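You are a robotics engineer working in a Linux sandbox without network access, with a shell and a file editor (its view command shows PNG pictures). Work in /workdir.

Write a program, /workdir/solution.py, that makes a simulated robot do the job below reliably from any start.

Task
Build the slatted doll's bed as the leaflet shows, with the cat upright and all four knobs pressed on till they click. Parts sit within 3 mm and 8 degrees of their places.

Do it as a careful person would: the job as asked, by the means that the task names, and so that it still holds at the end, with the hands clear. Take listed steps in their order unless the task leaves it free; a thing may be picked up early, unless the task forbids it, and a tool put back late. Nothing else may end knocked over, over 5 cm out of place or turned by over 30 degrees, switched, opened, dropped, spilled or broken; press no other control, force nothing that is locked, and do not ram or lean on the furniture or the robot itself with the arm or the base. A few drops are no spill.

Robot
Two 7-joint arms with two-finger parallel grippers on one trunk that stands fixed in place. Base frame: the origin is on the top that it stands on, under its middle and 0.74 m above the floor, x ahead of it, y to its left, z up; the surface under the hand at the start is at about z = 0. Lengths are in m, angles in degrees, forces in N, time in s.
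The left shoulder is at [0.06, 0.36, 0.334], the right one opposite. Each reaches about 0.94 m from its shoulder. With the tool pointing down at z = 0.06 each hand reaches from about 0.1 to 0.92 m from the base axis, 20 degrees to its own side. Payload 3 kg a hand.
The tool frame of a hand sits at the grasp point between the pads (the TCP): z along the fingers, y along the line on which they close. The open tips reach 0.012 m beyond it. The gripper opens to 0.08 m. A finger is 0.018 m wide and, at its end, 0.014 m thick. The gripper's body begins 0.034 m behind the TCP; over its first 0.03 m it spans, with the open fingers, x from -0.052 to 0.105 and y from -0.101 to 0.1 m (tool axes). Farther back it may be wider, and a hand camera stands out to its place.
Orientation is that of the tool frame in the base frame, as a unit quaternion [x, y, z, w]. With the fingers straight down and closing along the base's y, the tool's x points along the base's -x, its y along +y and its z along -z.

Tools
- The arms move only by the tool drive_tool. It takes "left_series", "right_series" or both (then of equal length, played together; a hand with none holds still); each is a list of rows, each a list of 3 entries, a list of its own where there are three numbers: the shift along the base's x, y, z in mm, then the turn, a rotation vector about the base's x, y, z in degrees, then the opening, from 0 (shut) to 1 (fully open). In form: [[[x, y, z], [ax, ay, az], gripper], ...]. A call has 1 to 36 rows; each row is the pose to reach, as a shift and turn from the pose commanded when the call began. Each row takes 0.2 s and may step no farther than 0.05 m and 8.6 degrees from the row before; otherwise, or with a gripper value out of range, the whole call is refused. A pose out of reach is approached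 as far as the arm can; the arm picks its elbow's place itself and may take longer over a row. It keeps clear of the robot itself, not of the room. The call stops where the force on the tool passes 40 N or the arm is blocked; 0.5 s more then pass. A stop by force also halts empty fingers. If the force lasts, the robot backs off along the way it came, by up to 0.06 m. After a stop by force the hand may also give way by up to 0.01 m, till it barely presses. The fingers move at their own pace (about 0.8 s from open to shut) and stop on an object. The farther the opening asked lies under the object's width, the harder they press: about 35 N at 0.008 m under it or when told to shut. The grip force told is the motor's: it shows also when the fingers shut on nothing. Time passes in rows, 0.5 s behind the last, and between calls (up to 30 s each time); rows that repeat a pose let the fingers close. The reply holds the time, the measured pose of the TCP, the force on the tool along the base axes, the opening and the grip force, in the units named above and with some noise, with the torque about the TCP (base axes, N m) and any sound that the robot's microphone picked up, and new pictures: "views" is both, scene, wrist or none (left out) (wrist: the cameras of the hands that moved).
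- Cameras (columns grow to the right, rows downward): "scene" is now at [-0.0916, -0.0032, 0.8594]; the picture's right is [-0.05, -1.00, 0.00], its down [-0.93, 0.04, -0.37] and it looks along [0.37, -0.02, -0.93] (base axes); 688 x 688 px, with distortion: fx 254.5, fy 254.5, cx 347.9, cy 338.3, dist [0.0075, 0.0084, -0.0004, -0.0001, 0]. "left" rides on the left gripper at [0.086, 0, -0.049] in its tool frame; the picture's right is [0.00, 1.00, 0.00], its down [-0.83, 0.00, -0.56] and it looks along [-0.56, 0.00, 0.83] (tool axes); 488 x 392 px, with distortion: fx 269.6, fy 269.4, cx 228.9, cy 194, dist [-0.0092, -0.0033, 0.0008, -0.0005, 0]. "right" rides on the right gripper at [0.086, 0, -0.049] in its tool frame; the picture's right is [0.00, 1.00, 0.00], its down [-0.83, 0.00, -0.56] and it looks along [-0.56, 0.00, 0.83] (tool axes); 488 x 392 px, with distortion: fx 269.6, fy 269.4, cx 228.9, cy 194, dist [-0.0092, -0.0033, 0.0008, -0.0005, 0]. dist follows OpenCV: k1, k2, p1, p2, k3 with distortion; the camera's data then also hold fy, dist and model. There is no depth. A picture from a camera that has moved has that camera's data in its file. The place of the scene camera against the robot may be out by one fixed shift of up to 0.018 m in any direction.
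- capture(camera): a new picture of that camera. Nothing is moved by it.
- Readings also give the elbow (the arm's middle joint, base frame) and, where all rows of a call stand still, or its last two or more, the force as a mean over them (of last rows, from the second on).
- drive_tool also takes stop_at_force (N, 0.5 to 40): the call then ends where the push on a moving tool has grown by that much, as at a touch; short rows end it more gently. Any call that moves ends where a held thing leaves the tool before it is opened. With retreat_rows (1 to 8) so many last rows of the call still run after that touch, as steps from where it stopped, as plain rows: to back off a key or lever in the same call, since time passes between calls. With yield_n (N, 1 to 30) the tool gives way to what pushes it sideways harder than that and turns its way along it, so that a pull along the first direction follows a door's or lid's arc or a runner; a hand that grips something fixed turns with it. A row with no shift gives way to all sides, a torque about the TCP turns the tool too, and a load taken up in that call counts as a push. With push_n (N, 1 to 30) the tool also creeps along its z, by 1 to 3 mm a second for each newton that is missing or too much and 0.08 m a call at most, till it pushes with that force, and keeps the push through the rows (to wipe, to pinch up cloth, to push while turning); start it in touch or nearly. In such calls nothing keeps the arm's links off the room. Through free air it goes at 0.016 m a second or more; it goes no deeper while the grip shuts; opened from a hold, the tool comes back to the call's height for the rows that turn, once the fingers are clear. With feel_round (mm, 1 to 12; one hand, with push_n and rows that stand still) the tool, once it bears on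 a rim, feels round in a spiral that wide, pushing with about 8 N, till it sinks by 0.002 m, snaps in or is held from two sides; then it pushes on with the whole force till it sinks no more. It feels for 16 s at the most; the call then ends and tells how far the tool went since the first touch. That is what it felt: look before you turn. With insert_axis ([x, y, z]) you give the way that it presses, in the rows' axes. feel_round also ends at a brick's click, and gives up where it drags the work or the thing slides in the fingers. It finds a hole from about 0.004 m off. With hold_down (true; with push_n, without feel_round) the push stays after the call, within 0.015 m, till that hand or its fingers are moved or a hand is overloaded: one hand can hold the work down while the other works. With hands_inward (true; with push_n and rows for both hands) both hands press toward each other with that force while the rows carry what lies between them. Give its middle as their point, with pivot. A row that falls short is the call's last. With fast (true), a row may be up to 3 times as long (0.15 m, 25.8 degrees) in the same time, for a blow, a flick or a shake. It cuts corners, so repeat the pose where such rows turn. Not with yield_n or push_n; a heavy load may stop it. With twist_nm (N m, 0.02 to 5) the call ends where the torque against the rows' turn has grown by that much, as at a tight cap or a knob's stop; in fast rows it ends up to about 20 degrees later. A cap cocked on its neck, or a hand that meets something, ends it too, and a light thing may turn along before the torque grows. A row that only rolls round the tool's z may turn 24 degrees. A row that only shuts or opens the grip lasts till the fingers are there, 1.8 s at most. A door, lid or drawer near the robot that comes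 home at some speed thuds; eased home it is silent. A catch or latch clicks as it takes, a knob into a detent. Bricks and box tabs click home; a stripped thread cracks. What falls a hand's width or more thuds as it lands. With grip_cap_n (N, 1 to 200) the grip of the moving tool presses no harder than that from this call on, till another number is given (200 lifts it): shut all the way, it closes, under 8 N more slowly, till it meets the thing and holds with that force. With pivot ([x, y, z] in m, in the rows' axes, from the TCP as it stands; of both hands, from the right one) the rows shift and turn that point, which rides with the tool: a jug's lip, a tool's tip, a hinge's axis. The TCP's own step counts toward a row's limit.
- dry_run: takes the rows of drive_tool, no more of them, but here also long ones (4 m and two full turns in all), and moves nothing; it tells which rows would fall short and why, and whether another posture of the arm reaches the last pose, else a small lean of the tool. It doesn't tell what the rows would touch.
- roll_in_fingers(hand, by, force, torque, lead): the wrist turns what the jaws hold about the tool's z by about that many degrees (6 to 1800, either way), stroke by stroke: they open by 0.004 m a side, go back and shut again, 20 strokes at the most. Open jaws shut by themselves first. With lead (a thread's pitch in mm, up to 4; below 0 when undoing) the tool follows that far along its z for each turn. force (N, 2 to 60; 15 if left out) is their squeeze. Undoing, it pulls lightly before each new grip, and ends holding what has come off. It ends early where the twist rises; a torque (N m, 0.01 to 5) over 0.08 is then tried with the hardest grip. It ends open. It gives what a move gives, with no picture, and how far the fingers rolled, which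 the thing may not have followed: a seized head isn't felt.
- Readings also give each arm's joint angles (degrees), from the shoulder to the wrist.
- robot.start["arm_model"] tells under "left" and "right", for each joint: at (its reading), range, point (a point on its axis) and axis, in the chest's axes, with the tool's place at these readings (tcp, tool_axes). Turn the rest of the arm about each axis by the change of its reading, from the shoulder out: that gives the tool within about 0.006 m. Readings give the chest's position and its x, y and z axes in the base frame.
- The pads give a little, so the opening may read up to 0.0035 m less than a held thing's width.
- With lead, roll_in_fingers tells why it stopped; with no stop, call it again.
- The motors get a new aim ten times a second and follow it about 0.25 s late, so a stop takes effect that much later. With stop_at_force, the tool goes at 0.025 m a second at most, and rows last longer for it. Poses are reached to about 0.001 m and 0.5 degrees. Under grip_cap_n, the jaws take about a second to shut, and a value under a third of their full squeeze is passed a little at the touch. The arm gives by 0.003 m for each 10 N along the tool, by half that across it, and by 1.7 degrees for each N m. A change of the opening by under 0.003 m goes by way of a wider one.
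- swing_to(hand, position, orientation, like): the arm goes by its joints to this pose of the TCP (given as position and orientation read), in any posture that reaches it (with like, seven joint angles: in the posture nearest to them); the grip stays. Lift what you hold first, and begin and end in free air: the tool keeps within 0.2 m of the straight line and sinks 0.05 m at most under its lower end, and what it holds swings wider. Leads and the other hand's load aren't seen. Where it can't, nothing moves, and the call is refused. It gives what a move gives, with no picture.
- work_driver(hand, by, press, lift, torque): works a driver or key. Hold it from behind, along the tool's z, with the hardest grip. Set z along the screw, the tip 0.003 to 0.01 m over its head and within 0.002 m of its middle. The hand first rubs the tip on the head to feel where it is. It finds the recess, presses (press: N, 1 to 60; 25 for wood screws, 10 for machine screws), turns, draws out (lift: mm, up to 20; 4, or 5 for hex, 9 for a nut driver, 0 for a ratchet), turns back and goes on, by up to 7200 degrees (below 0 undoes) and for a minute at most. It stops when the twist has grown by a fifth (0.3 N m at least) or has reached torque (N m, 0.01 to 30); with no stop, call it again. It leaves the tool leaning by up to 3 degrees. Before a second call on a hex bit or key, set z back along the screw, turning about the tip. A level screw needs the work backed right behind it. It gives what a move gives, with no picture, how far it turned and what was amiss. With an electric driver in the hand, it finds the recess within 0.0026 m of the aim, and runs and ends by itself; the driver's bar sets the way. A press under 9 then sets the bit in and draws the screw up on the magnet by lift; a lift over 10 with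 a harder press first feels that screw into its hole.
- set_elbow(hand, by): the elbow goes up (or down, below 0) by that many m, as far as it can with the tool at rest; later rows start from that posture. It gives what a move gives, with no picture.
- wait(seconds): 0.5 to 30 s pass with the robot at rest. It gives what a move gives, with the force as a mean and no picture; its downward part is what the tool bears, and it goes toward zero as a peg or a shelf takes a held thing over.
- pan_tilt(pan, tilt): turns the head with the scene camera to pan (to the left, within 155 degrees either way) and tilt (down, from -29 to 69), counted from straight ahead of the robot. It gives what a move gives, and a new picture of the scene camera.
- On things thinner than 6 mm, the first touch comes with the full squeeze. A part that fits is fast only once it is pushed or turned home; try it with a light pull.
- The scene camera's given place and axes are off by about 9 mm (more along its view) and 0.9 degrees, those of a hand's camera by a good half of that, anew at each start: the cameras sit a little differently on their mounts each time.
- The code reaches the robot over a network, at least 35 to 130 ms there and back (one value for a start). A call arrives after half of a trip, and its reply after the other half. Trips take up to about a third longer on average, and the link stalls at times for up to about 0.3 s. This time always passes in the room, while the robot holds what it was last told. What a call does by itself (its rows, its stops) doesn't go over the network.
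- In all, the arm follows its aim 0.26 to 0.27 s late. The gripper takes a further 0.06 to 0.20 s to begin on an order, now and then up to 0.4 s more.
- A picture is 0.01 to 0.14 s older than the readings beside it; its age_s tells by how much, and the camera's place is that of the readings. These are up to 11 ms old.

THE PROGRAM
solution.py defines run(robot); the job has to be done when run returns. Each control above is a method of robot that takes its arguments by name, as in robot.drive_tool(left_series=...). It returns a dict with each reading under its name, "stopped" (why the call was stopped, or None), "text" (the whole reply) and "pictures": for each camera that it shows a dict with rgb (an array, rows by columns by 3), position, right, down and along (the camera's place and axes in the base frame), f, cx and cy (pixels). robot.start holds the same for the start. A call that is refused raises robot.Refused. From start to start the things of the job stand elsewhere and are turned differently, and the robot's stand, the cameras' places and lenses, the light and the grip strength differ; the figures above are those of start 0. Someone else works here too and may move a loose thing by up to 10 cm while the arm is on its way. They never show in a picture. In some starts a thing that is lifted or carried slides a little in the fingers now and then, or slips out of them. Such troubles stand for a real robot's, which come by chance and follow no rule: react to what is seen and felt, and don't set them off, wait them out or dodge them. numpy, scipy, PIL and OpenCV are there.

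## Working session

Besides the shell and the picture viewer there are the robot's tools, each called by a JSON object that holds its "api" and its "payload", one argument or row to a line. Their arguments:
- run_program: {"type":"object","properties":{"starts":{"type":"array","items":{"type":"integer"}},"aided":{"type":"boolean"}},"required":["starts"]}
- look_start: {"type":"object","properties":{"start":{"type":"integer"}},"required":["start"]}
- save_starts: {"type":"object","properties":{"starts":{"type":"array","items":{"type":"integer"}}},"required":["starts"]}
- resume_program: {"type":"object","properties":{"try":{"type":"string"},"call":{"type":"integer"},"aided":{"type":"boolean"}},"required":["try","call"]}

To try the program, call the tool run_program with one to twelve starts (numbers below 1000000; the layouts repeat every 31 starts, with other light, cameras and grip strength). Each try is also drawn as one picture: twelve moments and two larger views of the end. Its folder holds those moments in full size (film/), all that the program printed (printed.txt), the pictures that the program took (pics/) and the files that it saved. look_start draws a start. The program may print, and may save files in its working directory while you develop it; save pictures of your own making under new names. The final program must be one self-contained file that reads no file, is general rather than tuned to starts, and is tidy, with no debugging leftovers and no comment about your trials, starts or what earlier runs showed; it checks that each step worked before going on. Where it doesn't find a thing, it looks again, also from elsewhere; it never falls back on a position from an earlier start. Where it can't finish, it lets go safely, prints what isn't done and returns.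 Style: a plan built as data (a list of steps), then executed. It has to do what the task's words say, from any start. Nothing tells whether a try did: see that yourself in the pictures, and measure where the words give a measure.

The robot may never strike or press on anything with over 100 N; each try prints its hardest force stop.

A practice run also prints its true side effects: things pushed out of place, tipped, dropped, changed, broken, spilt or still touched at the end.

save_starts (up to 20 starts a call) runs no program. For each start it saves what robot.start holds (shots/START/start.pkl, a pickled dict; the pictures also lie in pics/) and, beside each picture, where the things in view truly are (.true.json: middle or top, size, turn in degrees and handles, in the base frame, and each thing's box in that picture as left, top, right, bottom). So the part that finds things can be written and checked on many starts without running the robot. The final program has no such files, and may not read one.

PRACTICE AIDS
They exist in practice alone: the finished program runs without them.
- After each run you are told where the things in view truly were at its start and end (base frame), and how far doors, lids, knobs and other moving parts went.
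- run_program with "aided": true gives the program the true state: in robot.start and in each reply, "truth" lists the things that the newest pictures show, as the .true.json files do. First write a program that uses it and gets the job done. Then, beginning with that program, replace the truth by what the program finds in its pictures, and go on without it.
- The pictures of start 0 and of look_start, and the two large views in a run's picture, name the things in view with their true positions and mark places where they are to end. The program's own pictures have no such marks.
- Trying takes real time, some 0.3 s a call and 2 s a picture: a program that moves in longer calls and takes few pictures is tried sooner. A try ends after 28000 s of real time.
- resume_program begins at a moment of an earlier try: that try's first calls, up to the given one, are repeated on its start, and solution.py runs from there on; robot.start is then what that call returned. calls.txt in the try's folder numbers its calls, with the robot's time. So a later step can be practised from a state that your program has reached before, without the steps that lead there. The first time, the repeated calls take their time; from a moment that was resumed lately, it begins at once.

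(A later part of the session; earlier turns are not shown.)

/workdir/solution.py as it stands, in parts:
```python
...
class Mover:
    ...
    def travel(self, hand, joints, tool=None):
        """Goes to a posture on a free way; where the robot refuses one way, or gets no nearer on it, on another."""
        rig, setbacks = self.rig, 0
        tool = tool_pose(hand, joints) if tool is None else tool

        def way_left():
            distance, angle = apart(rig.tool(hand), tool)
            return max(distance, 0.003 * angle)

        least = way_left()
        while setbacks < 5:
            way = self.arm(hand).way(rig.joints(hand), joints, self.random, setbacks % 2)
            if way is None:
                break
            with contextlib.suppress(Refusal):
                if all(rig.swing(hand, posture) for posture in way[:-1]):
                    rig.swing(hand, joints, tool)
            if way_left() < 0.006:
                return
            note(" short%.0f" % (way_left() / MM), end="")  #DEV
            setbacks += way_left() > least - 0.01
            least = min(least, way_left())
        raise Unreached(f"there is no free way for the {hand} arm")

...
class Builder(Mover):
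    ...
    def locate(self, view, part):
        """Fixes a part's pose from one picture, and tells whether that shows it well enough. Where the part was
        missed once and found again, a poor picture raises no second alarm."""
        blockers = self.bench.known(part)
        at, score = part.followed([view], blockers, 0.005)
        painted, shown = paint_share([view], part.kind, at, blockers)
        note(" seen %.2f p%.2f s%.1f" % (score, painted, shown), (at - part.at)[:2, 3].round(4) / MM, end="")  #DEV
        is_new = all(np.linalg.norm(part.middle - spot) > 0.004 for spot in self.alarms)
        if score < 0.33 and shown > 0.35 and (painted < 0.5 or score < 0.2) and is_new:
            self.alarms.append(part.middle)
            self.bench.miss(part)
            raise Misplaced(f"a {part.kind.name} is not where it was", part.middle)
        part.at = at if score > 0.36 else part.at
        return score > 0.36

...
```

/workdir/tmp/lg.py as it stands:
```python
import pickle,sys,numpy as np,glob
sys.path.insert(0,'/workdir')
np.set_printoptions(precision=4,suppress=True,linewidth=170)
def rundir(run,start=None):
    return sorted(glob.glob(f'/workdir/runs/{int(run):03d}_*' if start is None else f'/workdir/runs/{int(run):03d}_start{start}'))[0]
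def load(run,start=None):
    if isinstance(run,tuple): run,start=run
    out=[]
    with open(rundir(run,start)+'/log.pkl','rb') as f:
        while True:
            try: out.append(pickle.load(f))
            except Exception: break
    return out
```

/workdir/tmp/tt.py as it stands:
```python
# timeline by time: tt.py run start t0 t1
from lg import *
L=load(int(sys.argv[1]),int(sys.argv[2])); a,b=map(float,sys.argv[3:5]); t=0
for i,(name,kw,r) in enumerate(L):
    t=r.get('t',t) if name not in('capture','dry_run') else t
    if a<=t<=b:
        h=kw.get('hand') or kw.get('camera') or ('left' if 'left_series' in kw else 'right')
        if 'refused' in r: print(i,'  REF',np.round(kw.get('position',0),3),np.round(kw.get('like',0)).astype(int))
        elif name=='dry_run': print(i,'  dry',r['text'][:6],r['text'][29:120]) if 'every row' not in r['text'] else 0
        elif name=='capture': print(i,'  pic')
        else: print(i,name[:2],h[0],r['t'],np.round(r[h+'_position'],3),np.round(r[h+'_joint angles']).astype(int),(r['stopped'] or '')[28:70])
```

{"api": "run_program", "payload": {
  "starts": [9312,9311,9330,9327,9305,9302,9308,9318,9307,9310,9317,9326]
}}

```text
start 9312: the program ran to its end; ended at 1640 s after 762 calls; force stops 0; side effects: none; picture: runs/034_start9312/film.png
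truly, at the start (base frame, m): doll bed frame middle [0.265, 0.52, 0.025], turned -90.0 degrees; bed lath middle [0.392, 0.463, 0.006], turned 179.0 degrees; bed lath middle [0.082, 0.522, 0.006], turned 28.0 degrees; bed lath middle [0.256, 0.2, 0.006], turned -76.0 degrees; bed lath middle [0.017, 0.208, 0.006], turned -26.0 degrees; bed lath middle [0.194, 0.092, 0.006], turned 85.0 degrees; headboard slat middle [0.155, 0.875, 0.06], turned -90.0 degrees; headboard slat middle [0.156, 0.823, 0.06], turned -90.0 degrees; headboard slat middle [0.156, 0.771, 0.06], turned -90.0 degrees; headboard slat middle [0.156, 0.719, 0.06], turned -90.0 degrees; footboard panel middle [0.094, 0.8, 0.04], turned -90.0 degrees; tall bed post middle [0.217, 0.876, 0.069], turned -90.0 degrees; tall bed post middle [0.218, 0.824, 0.069], turned -90.0 degrees; head rail middle [0.375, 0.272, 0.008], turned 170.0 degrees; short bed post middle [0.06, 0.659, 0.043], turned 28.0 degrees; short bed post middle [0.332, 0.939, 0.043], turned -24.0 degrees
truly, at the end (base frame, m): doll bed frame middle [0.259, 0.511, 0.025], turned -91.0 degrees; bed lath middle [0.261, 0.59, 0.05], turned 89.0 degrees; bed lath middle [0.26, 0.511, 0.05], turned -91.0 degrees; bed lath middle [0.259, 0.471, 0.05], turned -91.0 degrees; bed lath middle [0.259, 0.431, 0.05], turned 89.0 degrees; bed lath middle [0.26, 0.551, 0.05], turned 89.0 degrees; headboard slat middle [0.301, 0.627, 0.088], turned -91.0 degrees; headboard slat middle [0.275, 0.627, 0.088], turned 89.0 degrees; headboard slat middle [0.248, 0.628, 0.088], turned 89.0 degrees; footboard panel middle [0.258, 0.394, 0.068], turned 180.0 degrees; tall bed post middle [0.332, 0.627, 0.098], turned 89.0 degrees; head rail middle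 [0.261, 0.628, 0.143], turned -91.0 degrees; short bed post middle [0.331, 0.393, 0.078], turned -91.0 degrees; foot rail middle [0.259, 0.393, 0.103], turned 89.0 degrees; ball knob middle [0.188, 0.629, 0.168], turned 56.0 degrees; ball knob middle [0.332, 0.627, 0.168], turned 137.0 degrees
The bed is built.

start 9311: the program ran to its end; ended at 1042 s after 572 calls; force stops 1, the hardest at 40 N; side effects: none; picture: runs/034_start9311/film.png
truly, at the start (base frame, m): doll bed frame middle [0.28, 0.05, 0.025], turned -16.0 degrees; bed lath middle [0.26, -0.156, 0.006], turned -76.0 degrees; bed lath middle [0.47, -0.029, 0.006], turned 13.0 degrees; bed lath middle [0.296, -0.234, 0.006], turned -94.0 degrees; bed lath middle [0.307, -0.309, 0.006], turned 83.0 degrees; bed lath middle [0.407, -0.371, 0.006], turned 90.0 degrees; headboard slat middle [0.263, 0.434, 0.06], turned -83.0 degrees; headboard slat middle [0.269, 0.382, 0.06], turned -83.0 degrees; headboard slat middle [0.275, 0.331, 0.06], turned -83.0 degrees; headboard slat middle [0.281, 0.279, 0.06], turned -83.0 degrees; footboard panel middle [0.21, 0.352, 0.04], turned -83.0 degrees; tall bed post middle [0.324, 0.441, 0.069], turned -83.0 degrees; tall bed post middle [0.33, 0.39, 0.069], turned -83.0 degrees; head rail middle [0.427, -0.255, 0.008], turned -5.0 degrees; short bed post middle [0.268, 0.198, 0.043], turned -8.0 degrees; short bed post middle [0.381, 0.498, 0.043], turned 171.0 degrees
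truly, at the end (base frame, m): doll bed frame middle [0.277, 0.051, 0.025], turned -17.0 degrees; bed lath middle [0.277, 0.051, 0.05], turned -17.0 degrees; bed lath middle [0.2, 0.074, 0.05], turned 163.0 degrees; bed lath middle [0.353, 0.027, 0.05], turned -17.0 degrees; bed lath middle [0.315, 0.039, 0.05], turned -17.0 degrees; bed lath middle [0.239, 0.062, 0.05], turned 163.0 degrees; headboard slat middle [0.161, 0.071, 0.088], turned 163.0 degrees; headboard slat middle [0.153, 0.046, 0.088], turned 162.0 degrees; headboard slat middle [0.169, 0.098, 0.088], turned 163.0 degrees; headboard slat middle [0.176, 0.124, 0.088], turned -17.0 degrees; footboard panel middle [0.389, 0.017, 0.068], turned 73.0 degrees; tall bed post middle [0.185, 0.154, 0.098], turned -107.0 degrees; tall bed post middle [0.144, 0.015, 0.098], turned 74.0 degrees; head rail middle [0.164, 0.085, 0.143], turned -17.0 degrees; short bed post middle [0.41, 0.086, 0.078], turned -17.0 degrees; short bed post middle [0.368, -0.052, 0.078], turned 73.0 degrees
The bed is built.

start 9330: the program ran to its end; ended at 1261 s after 677 calls; force stops 0; side effects: none; picture: runs/034_start9330/film.png
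truly, at the start (base frame, m): doll bed frame middle [0.315, 0.07, 0.025], turned -90.0 degrees; bed lath middle [0.298, -0.101, 0.006], turned -82.0 degrees; bed lath middle [0.106, 0.012, 0.006], turned 151.0 degrees; bed lath middle [0.178, -0.193, 0.006], turned -94.0 degrees; bed lath middle [0.313, -0.252, 0.006], turned -101.0 degrees; bed lath middle [0.224, -0.352, 0.006], turned -71.0 degrees; headboard slat middle [0.315, 0.419, 0.06], turned -87.0 degrees; headboard slat middle [0.318, 0.367, 0.06], turned -87.0 degrees; headboard slat middle [0.32, 0.315, 0.06], turned -87.0 degrees; headboard slat middle [0.323, 0.263, 0.06], turned -87.0 degrees; footboard panel middle [0.257, 0.341, 0.04], turned -87.0 degrees; tall bed post middle [0.377, 0.422, 0.069], turned -87.0 degrees; tall bed post middle [0.38, 0.37, 0.069], turned -87.0 degrees; head rail middle [0.421, -0.176, 0.008], turned -3.0 degrees; short bed post middle [0.186, 0.133, 0.043], turned 107.0 degrees; short bed post middle [0.243, 0.489, 0.043], turned 48.0 degrees
truly, at the end (base frame, m): doll bed frame middle [0.315, -0.028, 0.025], turned -71.0 degrees; bed lath middle [0.328, -0.065, 0.05], turned -71.0 degrees; bed lath middle [0.341, -0.102, 0.05], turned -71.0 degrees; bed lath middle [0.302, 0.01, 0.05], turned 109.0 degrees; bed lath middle [0.315, -0.028, 0.05], turned -71.0 degrees; bed lath middle [0.289, 0.048, 0.05], turned 109.0 degrees; headboard slat middle [0.289, 0.087, 0.088], turned -70.0 degrees; headboard slat middle [0.314, 0.097, 0.088], turned -71.0 degrees; headboard slat middle [0.39, -0.17, 0.013], turned 169.0 degrees; headboard slat middle [0.263, 0.078, 0.088], turned 109.0 degrees; footboard panel middle [0.257, 0.34, 0.04], turned -87.0 degrees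; tall bed post middle [0.208, 0.059, 0.098], turned -160.0 degrees; tall bed post middle [0.344, 0.107, 0.098], turned 19.0 degrees; head rail middle [0.428, -0.217, 0.008], turned -12.0 degrees; short bed post middle [0.186, 0.133, 0.043], turned 107.0 degrees; short bed post middle [0.243, 0.489, 0.043], turned 48.0 degrees
Stopped: no hand can bring a slat to its seat.
Not done: stand the slats between them; put the head rail on; stand the short posts at the foot; stand the cat panel between them; put the foot rail on; press the ball knobs on at the head; press the flat knobs on at the foot.

start 9327: the program ran to its end; ended at 1515 s after 675 calls; force stops 0; side effects: none; picture: runs/034_start9327/film.png
truly, at the start (base frame, m): doll bed frame middle [0.315, 0.37, 0.025], turned -90.0 degrees; bed lath middle [0.149, 0.207, 0.006], turned 24.0 degrees; bed lath middle [0.287, 0.137, 0.006], turned -103.0 degrees; bed lath middle [0.303, 0.079, 0.006], turned -89.0 degrees; bed lath middle [0.208, 0.021, 0.006], turned -79.0 degrees; bed lath middle [0.287, -0.047, 0.006], turned 94.0 degrees; headboard slat middle [0.325, 0.72, 0.06], turned -90.0 degrees; headboard slat middle [0.325, 0.668, 0.06], turned -90.0 degrees; headboard slat middle [0.325, 0.616, 0.06], turned -90.0 degrees; headboard slat middle [0.325, 0.564, 0.06], turned -90.0 degrees; footboard panel middle [0.263, 0.645, 0.04], turned -90.0 degrees; tall bed post middle [0.387, 0.72, 0.069], turned -90.0 degrees; tall bed post middle [0.387, 0.668, 0.069], turned -90.0 degrees; head rail middle [0.473, 0.074, 0.008], turned -11.0 degrees; foot rail middle [0.567, 0.036, 0.008], turned 9.0 degrees; ball knob middle [0.442, 0.522, 0.017], turned 1.0 degrees
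truly, at the end (base frame, m): doll bed frame middle [0.345, 0.362, 0.025], turned -89.0 degrees; bed lath middle [0.346, 0.322, 0.05], turned 91.0 degrees; bed lath middle [0.347, 0.283, 0.05], turned 91.0 degrees; bed lath middle [0.345, 0.442, 0.05], turned -89.0 degrees; bed lath middle [0.345, 0.362, 0.05], turned 91.0 degrees; bed lath middle [0.345, 0.403, 0.05], turned 91.0 degrees; headboard slat middle [0.358, 0.479, 0.088], turned -89.0 degrees; headboard slat middle [0.331, 0.479, 0.088], turned -89.0 degrees; headboard slat middle [0.304, 0.479, 0.088], turned -89.0 degrees; headboard slat middle [0.385, 0.479, 0.088], turned -89.0 degrees; tall bed post middle [0.416, 0.48, 0.098], turned -89.0 degrees; tall bed post middle [0.272, 0.478, 0.098], turned -90.0 degrees; head rail middle [0.344, 0.479, 0.143], turned 91.0 degrees; short bed post middle [0.419, 0.246, 0.078], turned -179.0 degrees; short bed post middle [0.275, 0.244, 0.078], turned 1.0 degrees; foot rail middle [0.347, 0.246, 0.103], turned -89.0 degrees
The bed is built.

start 9305: the program ran to its end; ended at 901 s after 502 calls; force stops 0; side effects: none; picture: runs/034_start9305/film.png
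truly, at the start (base frame, m): doll bed frame middle [0.246, -0.045, 0.025], turned -90.0 degrees; bed lath middle [0.277, -0.216, 0.006], turned -87.0 degrees; bed lath middle [0.229, -0.365, 0.006], turned -100.0 degrees; bed lath middle [0.295, -0.307, 0.006], turned -98.0 degrees; bed lath middle [0.354, -0.46, 0.006], turned -86.0 degrees; bed lath middle [0.305, -0.419, 0.006], turned -90.0 degrees; headboard slat middle [0.393, 0.359, 0.06], turned -86.0 degrees; headboard slat middle [0.397, 0.307, 0.06], turned -86.0 degrees; headboard slat middle [0.401, 0.255, 0.06], turned -86.0 degrees; headboard slat middle [0.405, 0.204, 0.06], turned -86.0 degrees; footboard panel middle [0.337, 0.28, 0.04], turned -86.0 degrees; tall bed post middle [0.455, 0.364, 0.069], turned -86.0 degrees; tall bed post middle [0.459, 0.312, 0.069], turned -86.0 degrees; head rail middle [0.43, -0.323, 0.008], turned -5.0 degrees; short bed post middle [0.401, -0.123, 0.043], turned 3.0 degrees; short bed post middle [0.24, 0.292, 0.011], turned -90.0 degrees
truly, at the end (base frame, m): doll bed frame middle [0.241, -0.049, 0.025], turned -92.0 degrees; bed lath middle [0.243, -0.01, 0.05], turned 88.0 degrees; bed lath middle [0.239, -0.129, 0.05], turned 88.0 degrees; bed lath middle [0.242, -0.049, 0.05], turned 88.0 degrees; bed lath middle [0.244, 0.03, 0.05], turned -92.0 degrees; bed lath middle [0.24, -0.089, 0.05], turned -92.0 degrees; footboard panel middle [0.238, -0.166, 0.068], turned -1.0 degrees; tall bed post middle [0.173, 0.069, 0.098], turned 88.0 degrees; tall bed post middle [0.317, 0.066, 0.098], turned -2.0 degrees; head rail middle [0.246, 0.067, 0.143], turned -92.0 degrees; short bed post middle [0.166, -0.165, 0.078], turned 89.0 degrees; short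 bed post middle [0.31, -0.168, 0.078], turned 88.0 degrees; foot rail middle [0.237, -0.167, 0.103], turned 88.0 degrees; ball knob middle [0.317, 0.066, 0.168], turned -88.0 degrees; ball knob middle [0.173, 0.069, 0.168], turned 22.0 degrees; flat knob middle [0.31, -0.168, 0.12], turned -80.0 degrees
The bed is built.

start 9302: the program ran to its end; ended at 922 s after 499 calls; force stops 0; side effects: none; picture: runs/034_start9302/film.png
truly, at the start (base frame, m): doll bed frame middle [0.315, -0.03, 0.025], turned -90.0 degrees; bed lath middle [0.33, -0.207, 0.006], turned -97.0 degrees; bed lath middle [0.24, -0.26, 0.006], turned -89.0 degrees; bed lath middle [0.266, -0.325, 0.006], turned -87.0 degrees; bed lath middle [0.329, -0.376, 0.006], turned -87.0 degrees; bed lath middle [0.302, -0.435, 0.006], turned -106.0 degrees; headboard slat middle [0.317, 0.309, 0.06], turned -95.0 degrees; headboard slat middle [0.313, 0.257, 0.06], turned -95.0 degrees; headboard slat middle [0.309, 0.205, 0.06], turned -95.0 degrees; headboard slat middle [0.305, 0.153, 0.06], turned -95.0 degrees; footboard panel middle [0.25, 0.239, 0.04], turned -95.0 degrees; tall bed post middle [0.379, 0.304, 0.069], turned -95.0 degrees; tall bed post middle [0.375, 0.252, 0.069], turned -95.0 degrees; head rail middle [0.46, -0.317, 0.008], turned 3.0 degrees; short bed post middle [0.209, 0.334, 0.011], turned 111.0 degrees; short bed post middle [0.079, 0.15, 0.043], turned 105.0 degrees
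truly, at the end (base frame, m): doll bed frame middle [0.318, -0.026, 0.025], turned -90.0 degrees; bed lath middle [0.318, -0.026, 0.05], turned 90.0 degrees; bed lath middle [0.318, 0.055, 0.05], turned -90.0 degrees; bed lath middle [0.317, -0.105, 0.05], turned -90.0 degrees; bed lath middle [0.318, -0.065, 0.05], turned 90.0 degrees; bed lath middle [0.318, 0.015, 0.05], turned -90.0 degrees; footboard panel middle [0.318, -0.143, 0.068], turned 0.0 degrees; tall bed post middle [0.39, 0.091, 0.098], turned -180.0 degrees; tall bed post middle [0.246, 0.091, 0.098], turned -90.0 degrees; head rail middle [0.317, 0.091, 0.143], turned 90.0 degrees; short bed post middle [0.245, -0.143, 0.078], turned -180.0 degrees; short bed post middle [0.39, -0.143, 0.078], turned 90.0 degrees; foot rail middle [0.318, -0.143, 0.103], turned -90.0 degrees; ball knob middle [0.39, 0.091, 0.168], turned 178.0 degrees; ball knob middle [0.246, 0.091, 0.168], turned 105.0 degrees; flat knob middle [0.39, -0.143, 0.12], turned -131.0 degrees
The bed is built.

start 9308: the program ran to its end; ended at 1026 s after 538 calls; force stops 0; side effects: none; picture: runs/034_start9308/film.png
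truly, at the start (base frame, m): doll bed frame middle [0.285, 0.166, 0.025], turned -103.0 degrees; bed lath middle [0.321, -0.027, 0.006], turned -91.0 degrees; bed lath middle [0.3, -0.065, 0.006], turned -88.0 degrees; bed lath middle [0.326, -0.104, 0.006], turned -90.0 degrees; bed lath middle [0.164, -0.186, 0.006], turned 40.0 degrees; bed lath middle [0.342, -0.211, 0.006], turned 48.0 degrees; headboard slat middle [0.291, 0.511, 0.06], turned -86.0 degrees; headboard slat middle [0.295, 0.459, 0.06], turned -86.0 degrees; headboard slat middle [0.298, 0.407, 0.06], turned -86.0 degrees; headboard slat middle [0.301, 0.355, 0.06], turned -86.0 degrees; footboard panel middle [0.234, 0.432, 0.04], turned -86.0 degrees; tall bed post middle [0.353, 0.515, 0.069], turned -86.0 degrees; tall bed post middle [0.357, 0.463, 0.069], turned -86.0 degrees; head rail middle [0.436, -0.096, 0.008], turned -3.0 degrees; short bed post middle [0.448, 0.287, 0.043], turned 58.0 degrees; foot rail middle [0.568, -0.057, 0.008], turned 90.0 degrees
truly, at the end (base frame, m): doll bed frame middle [0.275, 0.151, 0.025], turned -103.0 degrees; bed lath middle [0.293, 0.228, 0.05], turned -103.0 degrees; bed lath middle [0.256, 0.073, 0.05], turned -104.0 degrees; bed lath middle [0.274, 0.151, 0.05], turned -104.0 degrees; bed lath middle [0.265, 0.112, 0.05], turned -103.0 degrees; bed lath middle [0.283, 0.189, 0.05], turned 76.0 degrees; headboard slat middle [0.315, 0.261, 0.088], turned -103.0 degrees; headboard slat middle [0.262, 0.274, 0.088], turned -104.0 degrees; headboard slat middle [0.289, 0.268, 0.088], turned -103.0 degrees; headboard slat middle [0.342, 0.255, 0.088], turned -103.0 degrees; footboard panel middle [0.247, 0.037, 0.068], turned 167.0 degrees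; tall bed post middle [0.372, 0.248, 0.098], turned 166.0 degrees; tall bed post middle [0.231, 0.281, 0.098], turned -14.0 degrees; head rail middle [0.302, 0.265, 0.143], turned 77.0 degrees; short bed post middle [0.177, 0.054, 0.078], turned -104.0 degrees; foot rail middle [0.247, 0.038, 0.103], turned -103.0 degrees
The bed is built.

start 9318: the program ran to its end; ended at 961 s after 535 calls; force stops 0; side effects: none; picture: runs/034_start9318/film.png
truly, at the start (base frame, m): doll bed frame middle [0.355, 0.047, 0.025], turned -92.0 degrees; bed lath middle [0.133, -0.102, 0.006], turned 7.0 degrees; bed lath middle [0.265, -0.125, 0.006], turned 87.0 degrees; bed lath middle [0.249, -0.371, 0.006], turned 89.0 degrees; bed lath middle [0.246, -0.213, 0.006], turned -97.0 degrees; bed lath middle [0.199, -0.289, 0.006], turned -84.0 degrees; headboard slat middle [0.333, 0.451, 0.06], turned -103.0 degrees; headboard slat middle [0.321, 0.4, 0.06], turned -103.0 degrees; headboard slat middle [0.309, 0.349, 0.06], turned -103.0 degrees; headboard slat middle [0.297, 0.299, 0.06], turned -103.0 degrees; footboard panel middle [0.255, 0.392, 0.04], turned -103.0 degrees; tall bed post middle [0.393, 0.437, 0.069], turned -103.0 degrees; tall bed post middle [0.381, 0.386, 0.069], turned -103.0 degrees; head rail middle [0.447, -0.209, 0.008], turned 0.0 degrees; short bed post middle [0.159, 0.213, 0.043], turned 122.0 degrees; foot rail middle [0.547, -0.29, 0.008], turned -34.0 degrees
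truly, at the end (base frame, m): doll bed frame middle [0.352, 0.051, 0.025], turned -93.0 degrees; bed lath middle [0.347, -0.028, 0.05], turned -93.0 degrees; bed lath middle [0.35, 0.012, 0.05], turned -93.0 degrees; bed lath middle [0.353, 0.051, 0.05], turned 87.0 degrees; bed lath middle [0.355, 0.091, 0.05], turned -93.0 degrees; bed lath middle [0.357, 0.131, 0.05], turned -93.0 degrees; headboard slat middle [0.319, 0.17, 0.088], turned -93.0 degrees; headboard slat middle [0.4, 0.165, 0.088], turned 87.0 degrees; headboard slat middle [0.373, 0.167, 0.088], turned -93.0 degrees; headboard slat middle [0.346, 0.168, 0.088], turned -93.0 degrees; tall bed post middle [0.431, 0.164, 0.098], turned -93.0 degrees; tall bed post middle [0.287, 0.172, 0.098], turned 87.0 degrees; head rail middle [0.359, 0.168, 0.143], turned 87.0 degrees; short bed post middle [0.274, -0.062, 0.078], turned -93.0 degrees; foot rail middle [0.346, -0.067, 0.103], turned 87.0 degrees; ball knob middle [0.287, 0.172, 0.168], turned -64.0 degrees
The bed is built.

start 9307: the program ran to its end; ended at 1029 s after 522 calls; force stops 0; side effects: none; picture: runs/034_start9307/film.png
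truly, at the start (base frame, m): doll bed frame middle [0.201, 0.026, 0.025], turned -2.0 degrees; bed lath middle [0.317, -0.119, 0.006], turned -81.0 degrees; bed lath middle [0.317, -0.168, 0.006], turned -90.0 degrees; bed lath middle [0.305, -0.217, 0.006], turned -90.0 degrees; bed lath middle [0.266, -0.313, 0.006], turned -105.0 degrees; bed lath middle [0.15, -0.192, 0.006], turned 9.0 degrees; headboard slat middle [0.347, 0.422, 0.06], turned -88.0 degrees; headboard slat middle [0.348, 0.37, 0.06], turned -88.0 degrees; headboard slat middle [0.35, 0.318, 0.06], turned -88.0 degrees; headboard slat middle [0.351, 0.266, 0.06], turned -88.0 degrees; footboard panel middle [0.287, 0.346, 0.04], turned -88.0 degrees; tall bed post middle [0.409, 0.424, 0.069], turned -88.0 degrees; tall bed post middle [0.41, 0.372, 0.069], turned -88.0 degrees; head rail middle [0.443, -0.208, 0.008], turned -4.0 degrees; short bed post middle [0.248, 0.184, 0.043], turned -60.0 degrees; short bed post middle [0.172, 0.202, 0.043], turned 72.0 degrees
truly, at the end (base frame, m): doll bed frame middle [0.222, 0.034, 0.025], turned -6.0 degrees; bed lath middle [0.261, 0.031, 0.05], turned 174.0 degrees; bed lath middle [0.143, 0.042, 0.05], turned -6.0 degrees; bed lath middle [0.182, 0.038, 0.05], turned -6.0 degrees; bed lath middle [0.301, 0.026, 0.05], turned 174.0 degrees; bed lath middle [0.222, 0.035, 0.05], turned -6.0 degrees; headboard slat middle [0.109, 0.086, 0.088], turned 174.0 degrees; headboard slat middle [0.101, 0.006, 0.088], turned 174.0 degrees; headboard slat middle [0.104, 0.033, 0.088], turned -6.0 degrees; headboard slat middle [0.107, 0.059, 0.088], turned -6.0 degrees; footboard panel middle [0.338, 0.022, 0.068], turned -96.0 degrees; tall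 bed post middle [0.098, -0.025, 0.098], turned -96.0 degrees; tall bed post middle [0.113, 0.118, 0.098], turned -6.0 degrees; head rail middle [0.105, 0.047, 0.143], turned -6.0 degrees; short bed post middle [0.346, 0.094, 0.078], turned -96.0 degrees; short bed post middle [0.331, -0.049, 0.078], turned 84.0 degrees
The bed is built.

start 9310: the program ran to its end; ended at 1025 s after 540 calls; force stops 0; side effects: none; picture: runs/034_start9310/film.png
truly, at the start (base frame, m): doll bed frame middle [0.324, 0.155, 0.025], turned -88.0 degrees; bed lath middle [0.305, -0.015, 0.006], turned -89.0 degrees; bed lath middle [0.189, -0.075, 0.006], turned -100.0 degrees; bed lath middle [0.147, 0.095, 0.006], turned 32.0 degrees; bed lath middle [0.18, -0.161, 0.006], turned -92.0 degrees; bed lath middle [0.284, -0.266, 0.006], turned -94.0 degrees; headboard slat middle [0.325, 0.511, 0.06], turned -91.0 degrees; headboard slat middle [0.324, 0.459, 0.06], turned -91.0 degrees; headboard slat middle [0.323, 0.407, 0.06], turned -91.0 degrees; headboard slat middle [0.323, 0.355, 0.06], turned -91.0 degrees; footboard panel middle [0.262, 0.437, 0.04], turned -91.0 degrees; tall bed post middle [0.387, 0.51, 0.069], turned -91.0 degrees; tall bed post middle [0.386, 0.458, 0.069], turned -91.0 degrees; head rail middle [0.437, -0.108, 0.008], turned 14.0 degrees; short bed post middle [0.321, 0.614, 0.043], turned 49.0 degrees; foot rail middle [0.579, -0.068, 0.008], turned -90.0 degrees
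truly, at the end (base frame, m): doll bed frame middle [0.322, 0.149, 0.025], turned -88.0 degrees; bed lath middle [0.321, 0.188, 0.05], turned 92.0 degrees; bed lath middle [0.325, 0.069, 0.05], turned -88.0 degrees; bed lath middle [0.319, 0.229, 0.05], turned 92.0 degrees; bed lath middle [0.324, 0.109, 0.05], turned 92.0 degrees; bed lath middle [0.323, 0.149, 0.05], turned 92.0 degrees; headboard slat middle [0.332, 0.266, 0.088], turned -88.0 degrees; headboard slat middle [0.278, 0.265, 0.088], turned -88.0 degrees; headboard slat middle [0.305, 0.266, 0.088], turned -88.0 degrees; headboard slat middle [0.359, 0.267, 0.088], turned -88.0 degrees; tall bed post middle [0.39, 0.269, 0.098], turned -178.0 degrees; tall bed post middle [0.247, 0.263, 0.098], turned 2.0 degrees; head rail middle [0.319, 0.266, 0.143], turned 92.0 degrees; short bed post middle [0.254, 0.029, 0.078], turned -88.0 degrees; foot rail middle [0.326, 0.033, 0.103], turned 92.0 degrees; ball knob middle [0.247, 0.263, 0.168], turned -82.0 degrees
The bed is built.

start 9317: the program ran to its end; ended at 1373 s after 671 calls; force stops 0; side effects: none; picture: runs/034_start9317/film.png
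truly, at the start (base frame, m): doll bed frame middle [0.352, 0.15, 0.025], turned -89.0 degrees; bed lath middle [0.628, -0.064, 0.006], turned -139.0 degrees; bed lath middle [0.159, -0.019, 0.006], turned 95.0 degrees; bed lath middle [0.356, -0.109, 0.006], turned -91.0 degrees; bed lath middle [0.15, -0.242, 0.006], turned -21.0 degrees; bed lath middle [0.313, -0.203, 0.006], turned -62.0 degrees; headboard slat middle [0.348, 0.551, 0.06], turned -90.0 degrees; headboard slat middle [0.348, 0.499, 0.06], turned -90.0 degrees; headboard slat middle [0.349, 0.447, 0.06], turned -90.0 degrees; headboard slat middle [0.349, 0.395, 0.06], turned -90.0 degrees; footboard panel middle [0.286, 0.476, 0.04], turned -90.0 degrees; tall bed post middle [0.41, 0.552, 0.069], turned -90.0 degrees; tall bed post middle [0.41, 0.5, 0.069], turned -90.0 degrees; head rail middle [0.347, -0.067, 0.008], turned 91.0 degrees; short bed post middle [0.193, 0.25, 0.043], turned -72.0 degrees; short bed post middle [0.199, 0.347, 0.043], turned 47.0 degrees
truly, at the end (base frame, m): doll bed frame middle [0.351, 0.13, 0.025], turned -81.0 degrees; bed lath middle [0.351, 0.131, 0.05], turned 99.0 degrees; bed lath middle [0.364, 0.051, 0.05], turned -81.0 degrees; bed lath middle [0.34, 0.21, 0.05], turned -81.0 degrees; bed lath middle [0.346, 0.17, 0.05], turned 98.0 degrees; bed lath middle [0.357, 0.091, 0.05], turned 98.0 degrees; headboard slat middle [0.348, 0.248, 0.088], turned -81.0 degrees; headboard slat middle [0.321, 0.244, 0.088], turned -81.0 degrees; headboard slat middle [0.374, 0.252, 0.088], turned -81.0 degrees; footboard panel middle [0.369, 0.015, 0.068], turned 9.0 degrees; tall bed post middle [0.405, 0.256, 0.098], turned -172.0 degrees; tall bed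 post middle [0.263, 0.236, 0.098], turned -82.0 degrees; head rail middle [0.335, 0.246, 0.143], turned 98.0 degrees; short bed post middle [0.298, 0.004, 0.078], turned 8.0 degrees; short bed post middle [0.44, 0.025, 0.078], turned 9.0 degrees; foot rail middle [0.369, 0.014, 0.103], turned -81.0 degrees
The bed is built.

start 9326: the program ran to its end; ended at 945 s after 504 calls; force stops 0; side effects: none; picture: runs/034_start9326/film.png
truly, at the start (base frame, m): doll bed frame middle [0.254, 0.042, 0.025], turned 4.0 degrees; bed lath middle [0.321, -0.093, 0.006], turned -96.0 degrees; bed lath middle [0.303, -0.208, 0.006], turned -86.0 degrees; bed lath middle [0.143, -0.133, 0.006], turned -142.0 degrees; bed lath middle [0.267, -0.252, 0.006], turned -91.0 degrees; bed lath middle [0.274, -0.309, 0.006], turned -98.0 degrees; headboard slat middle [0.316, 0.419, 0.06], turned -88.0 degrees; headboard slat middle [0.318, 0.367, 0.06], turned -88.0 degrees; headboard slat middle [0.32, 0.315, 0.06], turned -88.0 degrees; headboard slat middle [0.322, 0.263, 0.06], turned -88.0 degrees; footboard panel middle [0.257, 0.342, 0.04], turned -88.0 degrees; tall bed post middle [0.378, 0.421, 0.069], turned -88.0 degrees; tall bed post middle [0.38, 0.369, 0.069], turned -88.0 degrees; head rail middle [0.428, -0.224, 0.008], turned 172.0 degrees; short bed post middle [0.454, 0.216, 0.043], turned -96.0 degrees; short bed post middle [0.377, 0.51, 0.043], turned -40.0 degrees
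truly, at the end (base frame, m): doll bed frame middle [0.25, 0.04, 0.025], turned 3.0 degrees; bed lath middle [0.251, 0.039, 0.05], turned 3.0 degrees; bed lath middle [0.17, 0.035, 0.05], turned 3.0 degrees; bed lath middle [0.29, 0.042, 0.05], turned 3.0 degrees; bed lath middle [0.211, 0.038, 0.05], turned -177.0 degrees; bed lath middle [0.33, 0.044, 0.05], turned -177.0 degrees; headboard slat middle [0.133, 0.047, 0.088], turned -177.0 degrees; headboard slat middle [0.134, 0.02, 0.088], turned -177.0 degrees; headboard slat middle [0.136, -0.008, 0.088], turned -176.0 degrees; headboard slat middle [0.131, 0.073, 0.088], turned 3.0 degrees; footboard panel middle [0.367, 0.047, 0.068], turned -86.0 degrees; tall bed post middle [0.129, 0.105, 0.098], turned 6.0 degrees; tall bed post middle [0.138, -0.039, 0.098], turned 97.0 degrees; head rail middle [0.134, 0.033, 0.143], turned -176.0 degrees; short bed post middle [0.363, 0.119, 0.078], turned -86.0 degrees; short bed post middle [0.371, -0.025, 0.078], turned -87.0 degrees
The bed is built.
```

```bash
cd /workdir
cp solution.py old/solution_034.py; for d in runs/034_*; do echo "$d $(tail -1 $d/printed.txt | cut -c1-20) snaps $(grep -o snap $d/log.txt | wc -l) :: $(grep -o '! [A-Za-z]*(.[a-z ]*' $d/log.txt | sed 's/! //; s/Misplaced(.//; s/Trouble(.//; s/there is no free way for the/NFW/; s/is not where it was/moved/' | sort | uniq -c | tr -s ' ' | tr '\n' ';' | cut -c1-250)"; done; sed -E 's/ seen [^]]*\]//g' runs/034_start9330/log.txt | cut -c1-260 | head -70
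```

```text
runs/034_start9302 The bed is built. snaps 4 :: 
runs/034_start9305 The bed is built. snaps 4 :: 
runs/034_start9307 The bed is built. snaps 4 :: 
runs/034_start9308 The bed is built. snaps 4 :: 
runs/034_start9310 The bed is built. snaps 4 :: 
runs/034_start9311 The bed is built. snaps 4 :: 
runs/034_start9312 The bed is built. snaps 4 ::  1 Dropped('left; 1 Unreached('NFW right arm;
runs/034_start9317 The bed is built. snaps 4 ::  1 a lath moved; 1 a lath would not go in; 1 the frame moved;
runs/034_start9318 The bed is built. snaps 4 ::  1 a lath would not go in;
runs/034_start9326 The bed is built. snaps 4 ::  1 Dropped('right;
runs/034_start9327 The bed is built. snaps 4 :: 
runs/034_start9330 Not done: stand the  snaps 0 ::  1 Dropped('right; 1 Unreached('NFW right arm; 2 a lath moved; 1 a lath would not go in; 12 no hand can bring a slat to its seat; 1 the frame moved;
calibrated 0.95 8 87.7

lath [40.  0.] l 88 c3.4 w-1.1  | frame 0.98 [-0.2  0.3] 0.03 hand 0.74/0.71 > [0.4 0.  0.2] 
 CHECK frame 0.98 | 0.68 [ 0.3  1.1 -0.8] 0.9
lath [-40.   0.] l 137 c2.9 w-1.0  | frame 0.86 [ 0.4 -0.9] 0.03 hand 0.08/0.61
 ! Trouble('a lath would not go in') 159.8 [0.316 0.11  0.086]

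lath rest l 160 c0.9 down [ 0.  -0.5  0.1]
lath [-40.   0.] l 191 c1.6
 ! Misplaced('a lath is not where it was') 202.7 [ 0.179 -0.192  0.055]

  seated? lath | 0.13 [ 0.   7.  -8.3] 13.4
  seated? lath | 0.10 [ 0.  -8.   0.7] 6.8
  seated? lath | 0.02 [-0.  -2.  -6.9] 8.9  fallen lath [0.76 0.1 ] (array([ 0.099, -0.222,  0.006]), array([0., 0., 1.]))

lath [-40.   0.] l 227 c22.3 w-0.9  | frame 0.10 [-3.7 -0.1] 1.78
 ! Misplaced('the frame is not where it was') 248.9 [0.374 0.11  0.086]
  moved frame 0.08

  seated? lath | 0.09 [ 0.5  0.7 -5.4] 5.9
  seated? lath | 0.04 [ 0.1 -0.1 -4. ] 5.1
  seated? lath | 0.03 [ 0.3 -0.9 -5.2] 6.2
  seated? lath | 0.07 [-0.   0.3 -0.8] 1.4  fallen lath [0.12 0.14] (array([0.339, 0.055, 0.08 ]), array([-0.05, -1.  ,  0.06]))
  whole table

  seated? lath | 0.05 [-0.5  0.6 -2. ] 6.0
  seated? lath | 0.04 [-0.2  0.2 -3.7] 4.8
  seated? lath | 0.06 [ 0.6 -0.2 -4.2] 4.8
  seated? lath | 0.06 [ 0.3 -0.5 -3. ] 5.6  fallen lath [0.12 0.  ] (array([ 0.316, -0.04 ,  0.074]), array([0., 1., 0.]))

  seated? lath | 0.05 [-0.  -0.1 -1.6] 2.1  fallen lath [0.07 0.  ] (array([0.135, 0.541, 0.074]), array([0., 1., 0.]))

lath rest l 390 c3.5 down [-0.7 -0.1 -1.1]
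lath [-40.   0.] r 408 c6.7
 ! Misplaced('a lath is not where it was') 426.6 [ 0.164 -0.096  0.205]

  seated? lath | 0.05 [-0.1 -1.  -4.5] 5.1
  seated? lath | 0.04 [ 0.1 -0.5 -5.9] 6.5
  seated? lath | 0.03 [ 0.1 -0.4 -3.5] 6.4
  seated? lath | 0.04 [ 0.1 -0.  -8.9] 9.1  fallen lath [0.48 0.07 0.89] (array([ 0.202, -0.117,  0.032]), array([ 0.25, -0.36,  0.9 ]))

lath [-40.   0.] l 449 c2.8 w-0.6  | frame 0.93 [-0.4  0.4] 0.14 hand 0.64/0.76 > [ 0.4  0.5 -1.9] 
 CHECK frame 0.98 | 0.64 [ 0.2 -0.1 -0.7] 1.4 | 0.60 [ 0.4 -0.  -2.5] 2.5
lath [0. 0.] l 493 c2.5 w-1.0  | frame 0.93 [ 0.6 -0.5] 0.1 hand 0.68/0.73 > [ 0.2 -0.2  0.4] 
 CHECK frame 0.98 | 0.60 [ 0.2 -0.  -0.3] 0.6 | 0.61 [ 0.3 -0.  -2.4] 2.5 | 0.68 [ 0.2 -0.8 -1.1] 1.2
lath [-80.   0.] l 522 c3.5 w-1.1  | frame 0.95 [-0.4  0.2] 0.11 hand 0.71/0.79 > [-0.1 -0.7  2.1] feel 4 [ 1.  -0.1  1.9] 
 CHECK frame 0.99 | 0.58 [ 0.1 -0.   0. ] 0.1 | 0.59 [ 0.1 -0.6 -1.6] 1.9 | 0.61 [ 0.3 -0.8 -0.5] 1.1 | 0.79 [ 0.5 -0.1 -1.5] 1.6
DRAG lath [-12.  22.   0.] lath l 558 c11.6 press [ 0.4 -0.3 -0.8] slid [-13.4  21.4   0. ] [ 0.2 -0.2  1. ] None
lath [80.  0.] r 608 c10.7 w-1.2 
 ! Unreached('there is no free way for the right arm') 632.5 [0.118 0.072 0.055]

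lath rest r 632 c0.3 down [-0.8 -0.4 10.9]
lath [80.  0.] l 644 c2.3 w-1.1  | frame 0.96 [ 0.5 -0.5] 0.04 hand 0.72/0.79 > [-0.  -0.2  1.9] feel 17 [-2.3  4.   0.6] 
 CHECK frame 0.95 | 0.62 [ 0.1 -0.2 -1. ] 1.2 | 0.45 [ 0.2 -0.6 -1. ] 1.2 | 0.66 [ 0.3 -0.5  0.1] 0.5 | 0.84 [ 1.2  0.2 -1.6] 1.7 | 0.59 [ 0.1 -0.2 -1. ] 1.1
 CHECK frame 0.95 | 0.67 [ 0.  -0.2 -0.6] 0.9
tall post [-117.   72.] r 703 c0.4 w-0.8  Fz 0.3 | frame 0.97 [0.4 0. ] 0.04 hand 0.68/0.76 > [-0.4 -0.2 13.5] feel 4 [ 0.6 -0.4 -0.2] 
 CHECK frame 0.93 | 0.69 [-0.2  0.3 -0.4] 0.5
tall post [-117.  -72.] l 748 c0.9 w-0.2  Fz 0.0 | frame 0.99 [-0.3  0.5] 0.05 hand 0.64/0.73 > [-0.2 -0.6 13.7] feel 5 [-0.3 -0.4  0. ] 
 CHECK frame 0.96 | 0.64 [-0.1  0.2 -0.9] 0.9 | 0.71 [-0.2  0.  -0.7] 0.8
slat [-117.   14.] r 786 c3.3 w-0.7  Fz -0.1 | frame 0.98 [-1.   0.1] 0.16 hand 0.74/0.30 > [-0.8 -0.8 16. ] feel 7 [ 2.9 -2.1 -0. ] 
 CHECK frame 0.97 | 0.78 [-0.  -0.  -1.9] 1.9
slat [-117.   40.] r 833 c0.0 w-0.6  Fz -0.8 | frame 0.94 [ 0.3 -0.1] 0.04 hand 0.59/0.82 > [-0.2  0.4 -0.1] 
 CHECK frame 0.96 | 0.77 [-0.2 -0.3 -1.9] 1.9 | 0.80 [-0.1  0.2 -1.8] 1.8
slat [-117.  -14.] r 870 c0.1 w-0.4  Fz 0.0 | frame 0.94 [-0.5  0.1] 0.17 hand 0.77/0.76 > [ 0.4 -0.3  0.1] 
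 CHECK frame 0.94 | 0.79 [-0.   0.  -2.2] 2.2 | 0.66 [-0.1  0.7 -1.9] 2.0 | 0.64 [ 0.  -0.8 -1.9] 2.0
slat [-117.  -40.] r 906 c0.5 w-0.4  Fz 0.2
 ! Dropped('right') 926.1 [0.26  0.122 0.24 ]

  seated? slat | 0.24 [-0.2  6.5 -5.4] 5.4  fallen slat [0.16 0.89] (array([0.281, 0.267, 0.027]), array([0.01, 1.  , 0.  ]))
```

```bash
cd /workdir && sed -E 's/ seen [^]]*\]//g' runs/034_start9330/log.txt | cut -c1-260 | sed -n '70,90p'; cd tmp; python tt.py 34 9330 915 1000 | cut -c1-150 | head -40
```

```text
slat pluck r 945 c0.3 w-0.5 
 ! Misplaced('no hand can bring a slat to its seat') 968.6 [0.276 0.215 0.07 ]
  gone head rail 0.25 [ 0.421 -0.176  0.008]

  seated? slat | 0.24 [-0.2  6.4  0.8] 0.9
  seated? head rail | 0.13 [0.3 3.2 7. ] 8.9  fallen slat [0.38 0.57] (array([ 0.434, -0.183,  0.017]), array([-0.99,  0.12,  0.  ]))
  fallen head rail [0.3 0. ] (array([ 0.419, -0.26 ,  0.008]), array([-0.,  0., -1.]))
  whole table

 ! Misplaced('no hand can bring a slat to its seat') 1047.5 [ 0.376 -0.62   0.354]

 ! Misplaced('no hand can bring a slat to its seat') 1067.4 [ 0.498 -0.16   0.2  ]

 ! Misplaced('no hand can bring a slat to its seat') 1086.2 [ 0.452 -0.163  0.21 ]

 ! Misplaced('no hand can bring a slat to its seat') 1105.5 [ 0.452 -0.163  0.211]

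 ! Misplaced('no hand can bring a slat to its seat') 1124.9 [ 0.452 -0.163  0.211]

 ! Misplaced('no hand can bring a slat to its seat') 1144.3 [ 0.452 -0.163  0.21 ]
479 dr r 916.1 [0.32  0.314 0.087] [  67   48    3   83   -3   49 -113] 
480 dr r 917.1 [0.32  0.314 0.087] [  67   48    3   83   -3   49 -113] 
481 dr r 919.7 [0.32  0.315 0.103] [  67   47    3   83   -3   50 -113] 
482   pic
483 dr r 921.4 [0.32  0.314 0.143] [  66   43    4   83   -3   54 -113] 
484 sw r 922.5 [0.32  0.314 0.203] [  66   38    4   82   -3   60 -113] 
485 sw r 926.1 [0.26  0.122 0.24 ] [ 74   2  -6 130   0  47  17] ld thing left the tool; the commanded pose
486 dr r 927.3 [0.26  0.122 0.24 ] [ 74   2  -6 130   0  47  17] 
487 sw r 930.3 [0.229 0.122 0.258] [ 54  -2  24 136 -42  48 -73] 
488   pic
489 sw r 934.1 [0.243 0.122 0.259] [ 63   4   1 124  20  62  53] 
490   pic
491 sw r 936.1 [0.238 0.144 0.21 ] [ 66   6   2 132  16  38 101] 
492   pic
493 sw r 939.0 [0.238 0.1   0.211] [ 61   6   7 129   4  56  20] 
494   pic
495 sw r 941.5 [0.284 0.057 0.201] [ 55  -1   7 142   2  39 -49] 
496   pic
497 sw r 945.0 [0.309 0.171 0.2  ] [  61   16    4  118   -1   47 -159] 
498   pic
499 dr r 956.4 [0.309 0.171 0.2  ] [  61   16    4  118   -1   47 -159] 
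500 sw r 958.3 [0.288 0.267 0.1  ] [  67   39    2   97    9   47 -114] 
501   pic
502 sw r 961.6 [0.278 0.219 0.131] [ 72  28  -3 112   3  40 -19] 
503 sw r 962.6 [0.278 0.22  0.07 ] [ 71  34  -2 111   3  34 -19] 
504   pic
505 sw r 963.5 [0.276 0.215 0.07 ] [ 70  34  -1 112   2  34 -19] 
506 dr r 965.9 [0.276 0.215 0.031] [ 70  39   0 111   2  30 -18] 
507 dr r 966.9 [0.276 0.215 0.031] [ 70  39   0 111   2  30 -18] 
508   pic
509 dr r 968.6 [0.276 0.215 0.07 ] [ 70  34   0 112   1  34 -18] 
510 sw r 970.4 [0.276 0.214 0.13 ] [ 73  27  -3 113   3  40 -20] 
511 sw r 973.6 [ 0.419 -0.076  0.29 ] [  25  -11   12  137    9   57 -124] 
512 sw r 974.7 [ 0.419 -0.076  0.23 ] [  25   -6   12  141    9   48 -124] 
513   pic
514 sw r 980.9 [0.21  0.021 0.23 ] [ 55 -15  15 151  -3  44  97] 
515   pic
516 sw r 982.5 [0.266 0.021 0.2  ] [ 38  -8  24 149   4  39 104] 
517   pic
518 sw r 986.4 [ 0.291 -0.092  0.2  ] [ 48 -21   1 164   1  37 -21] 
```

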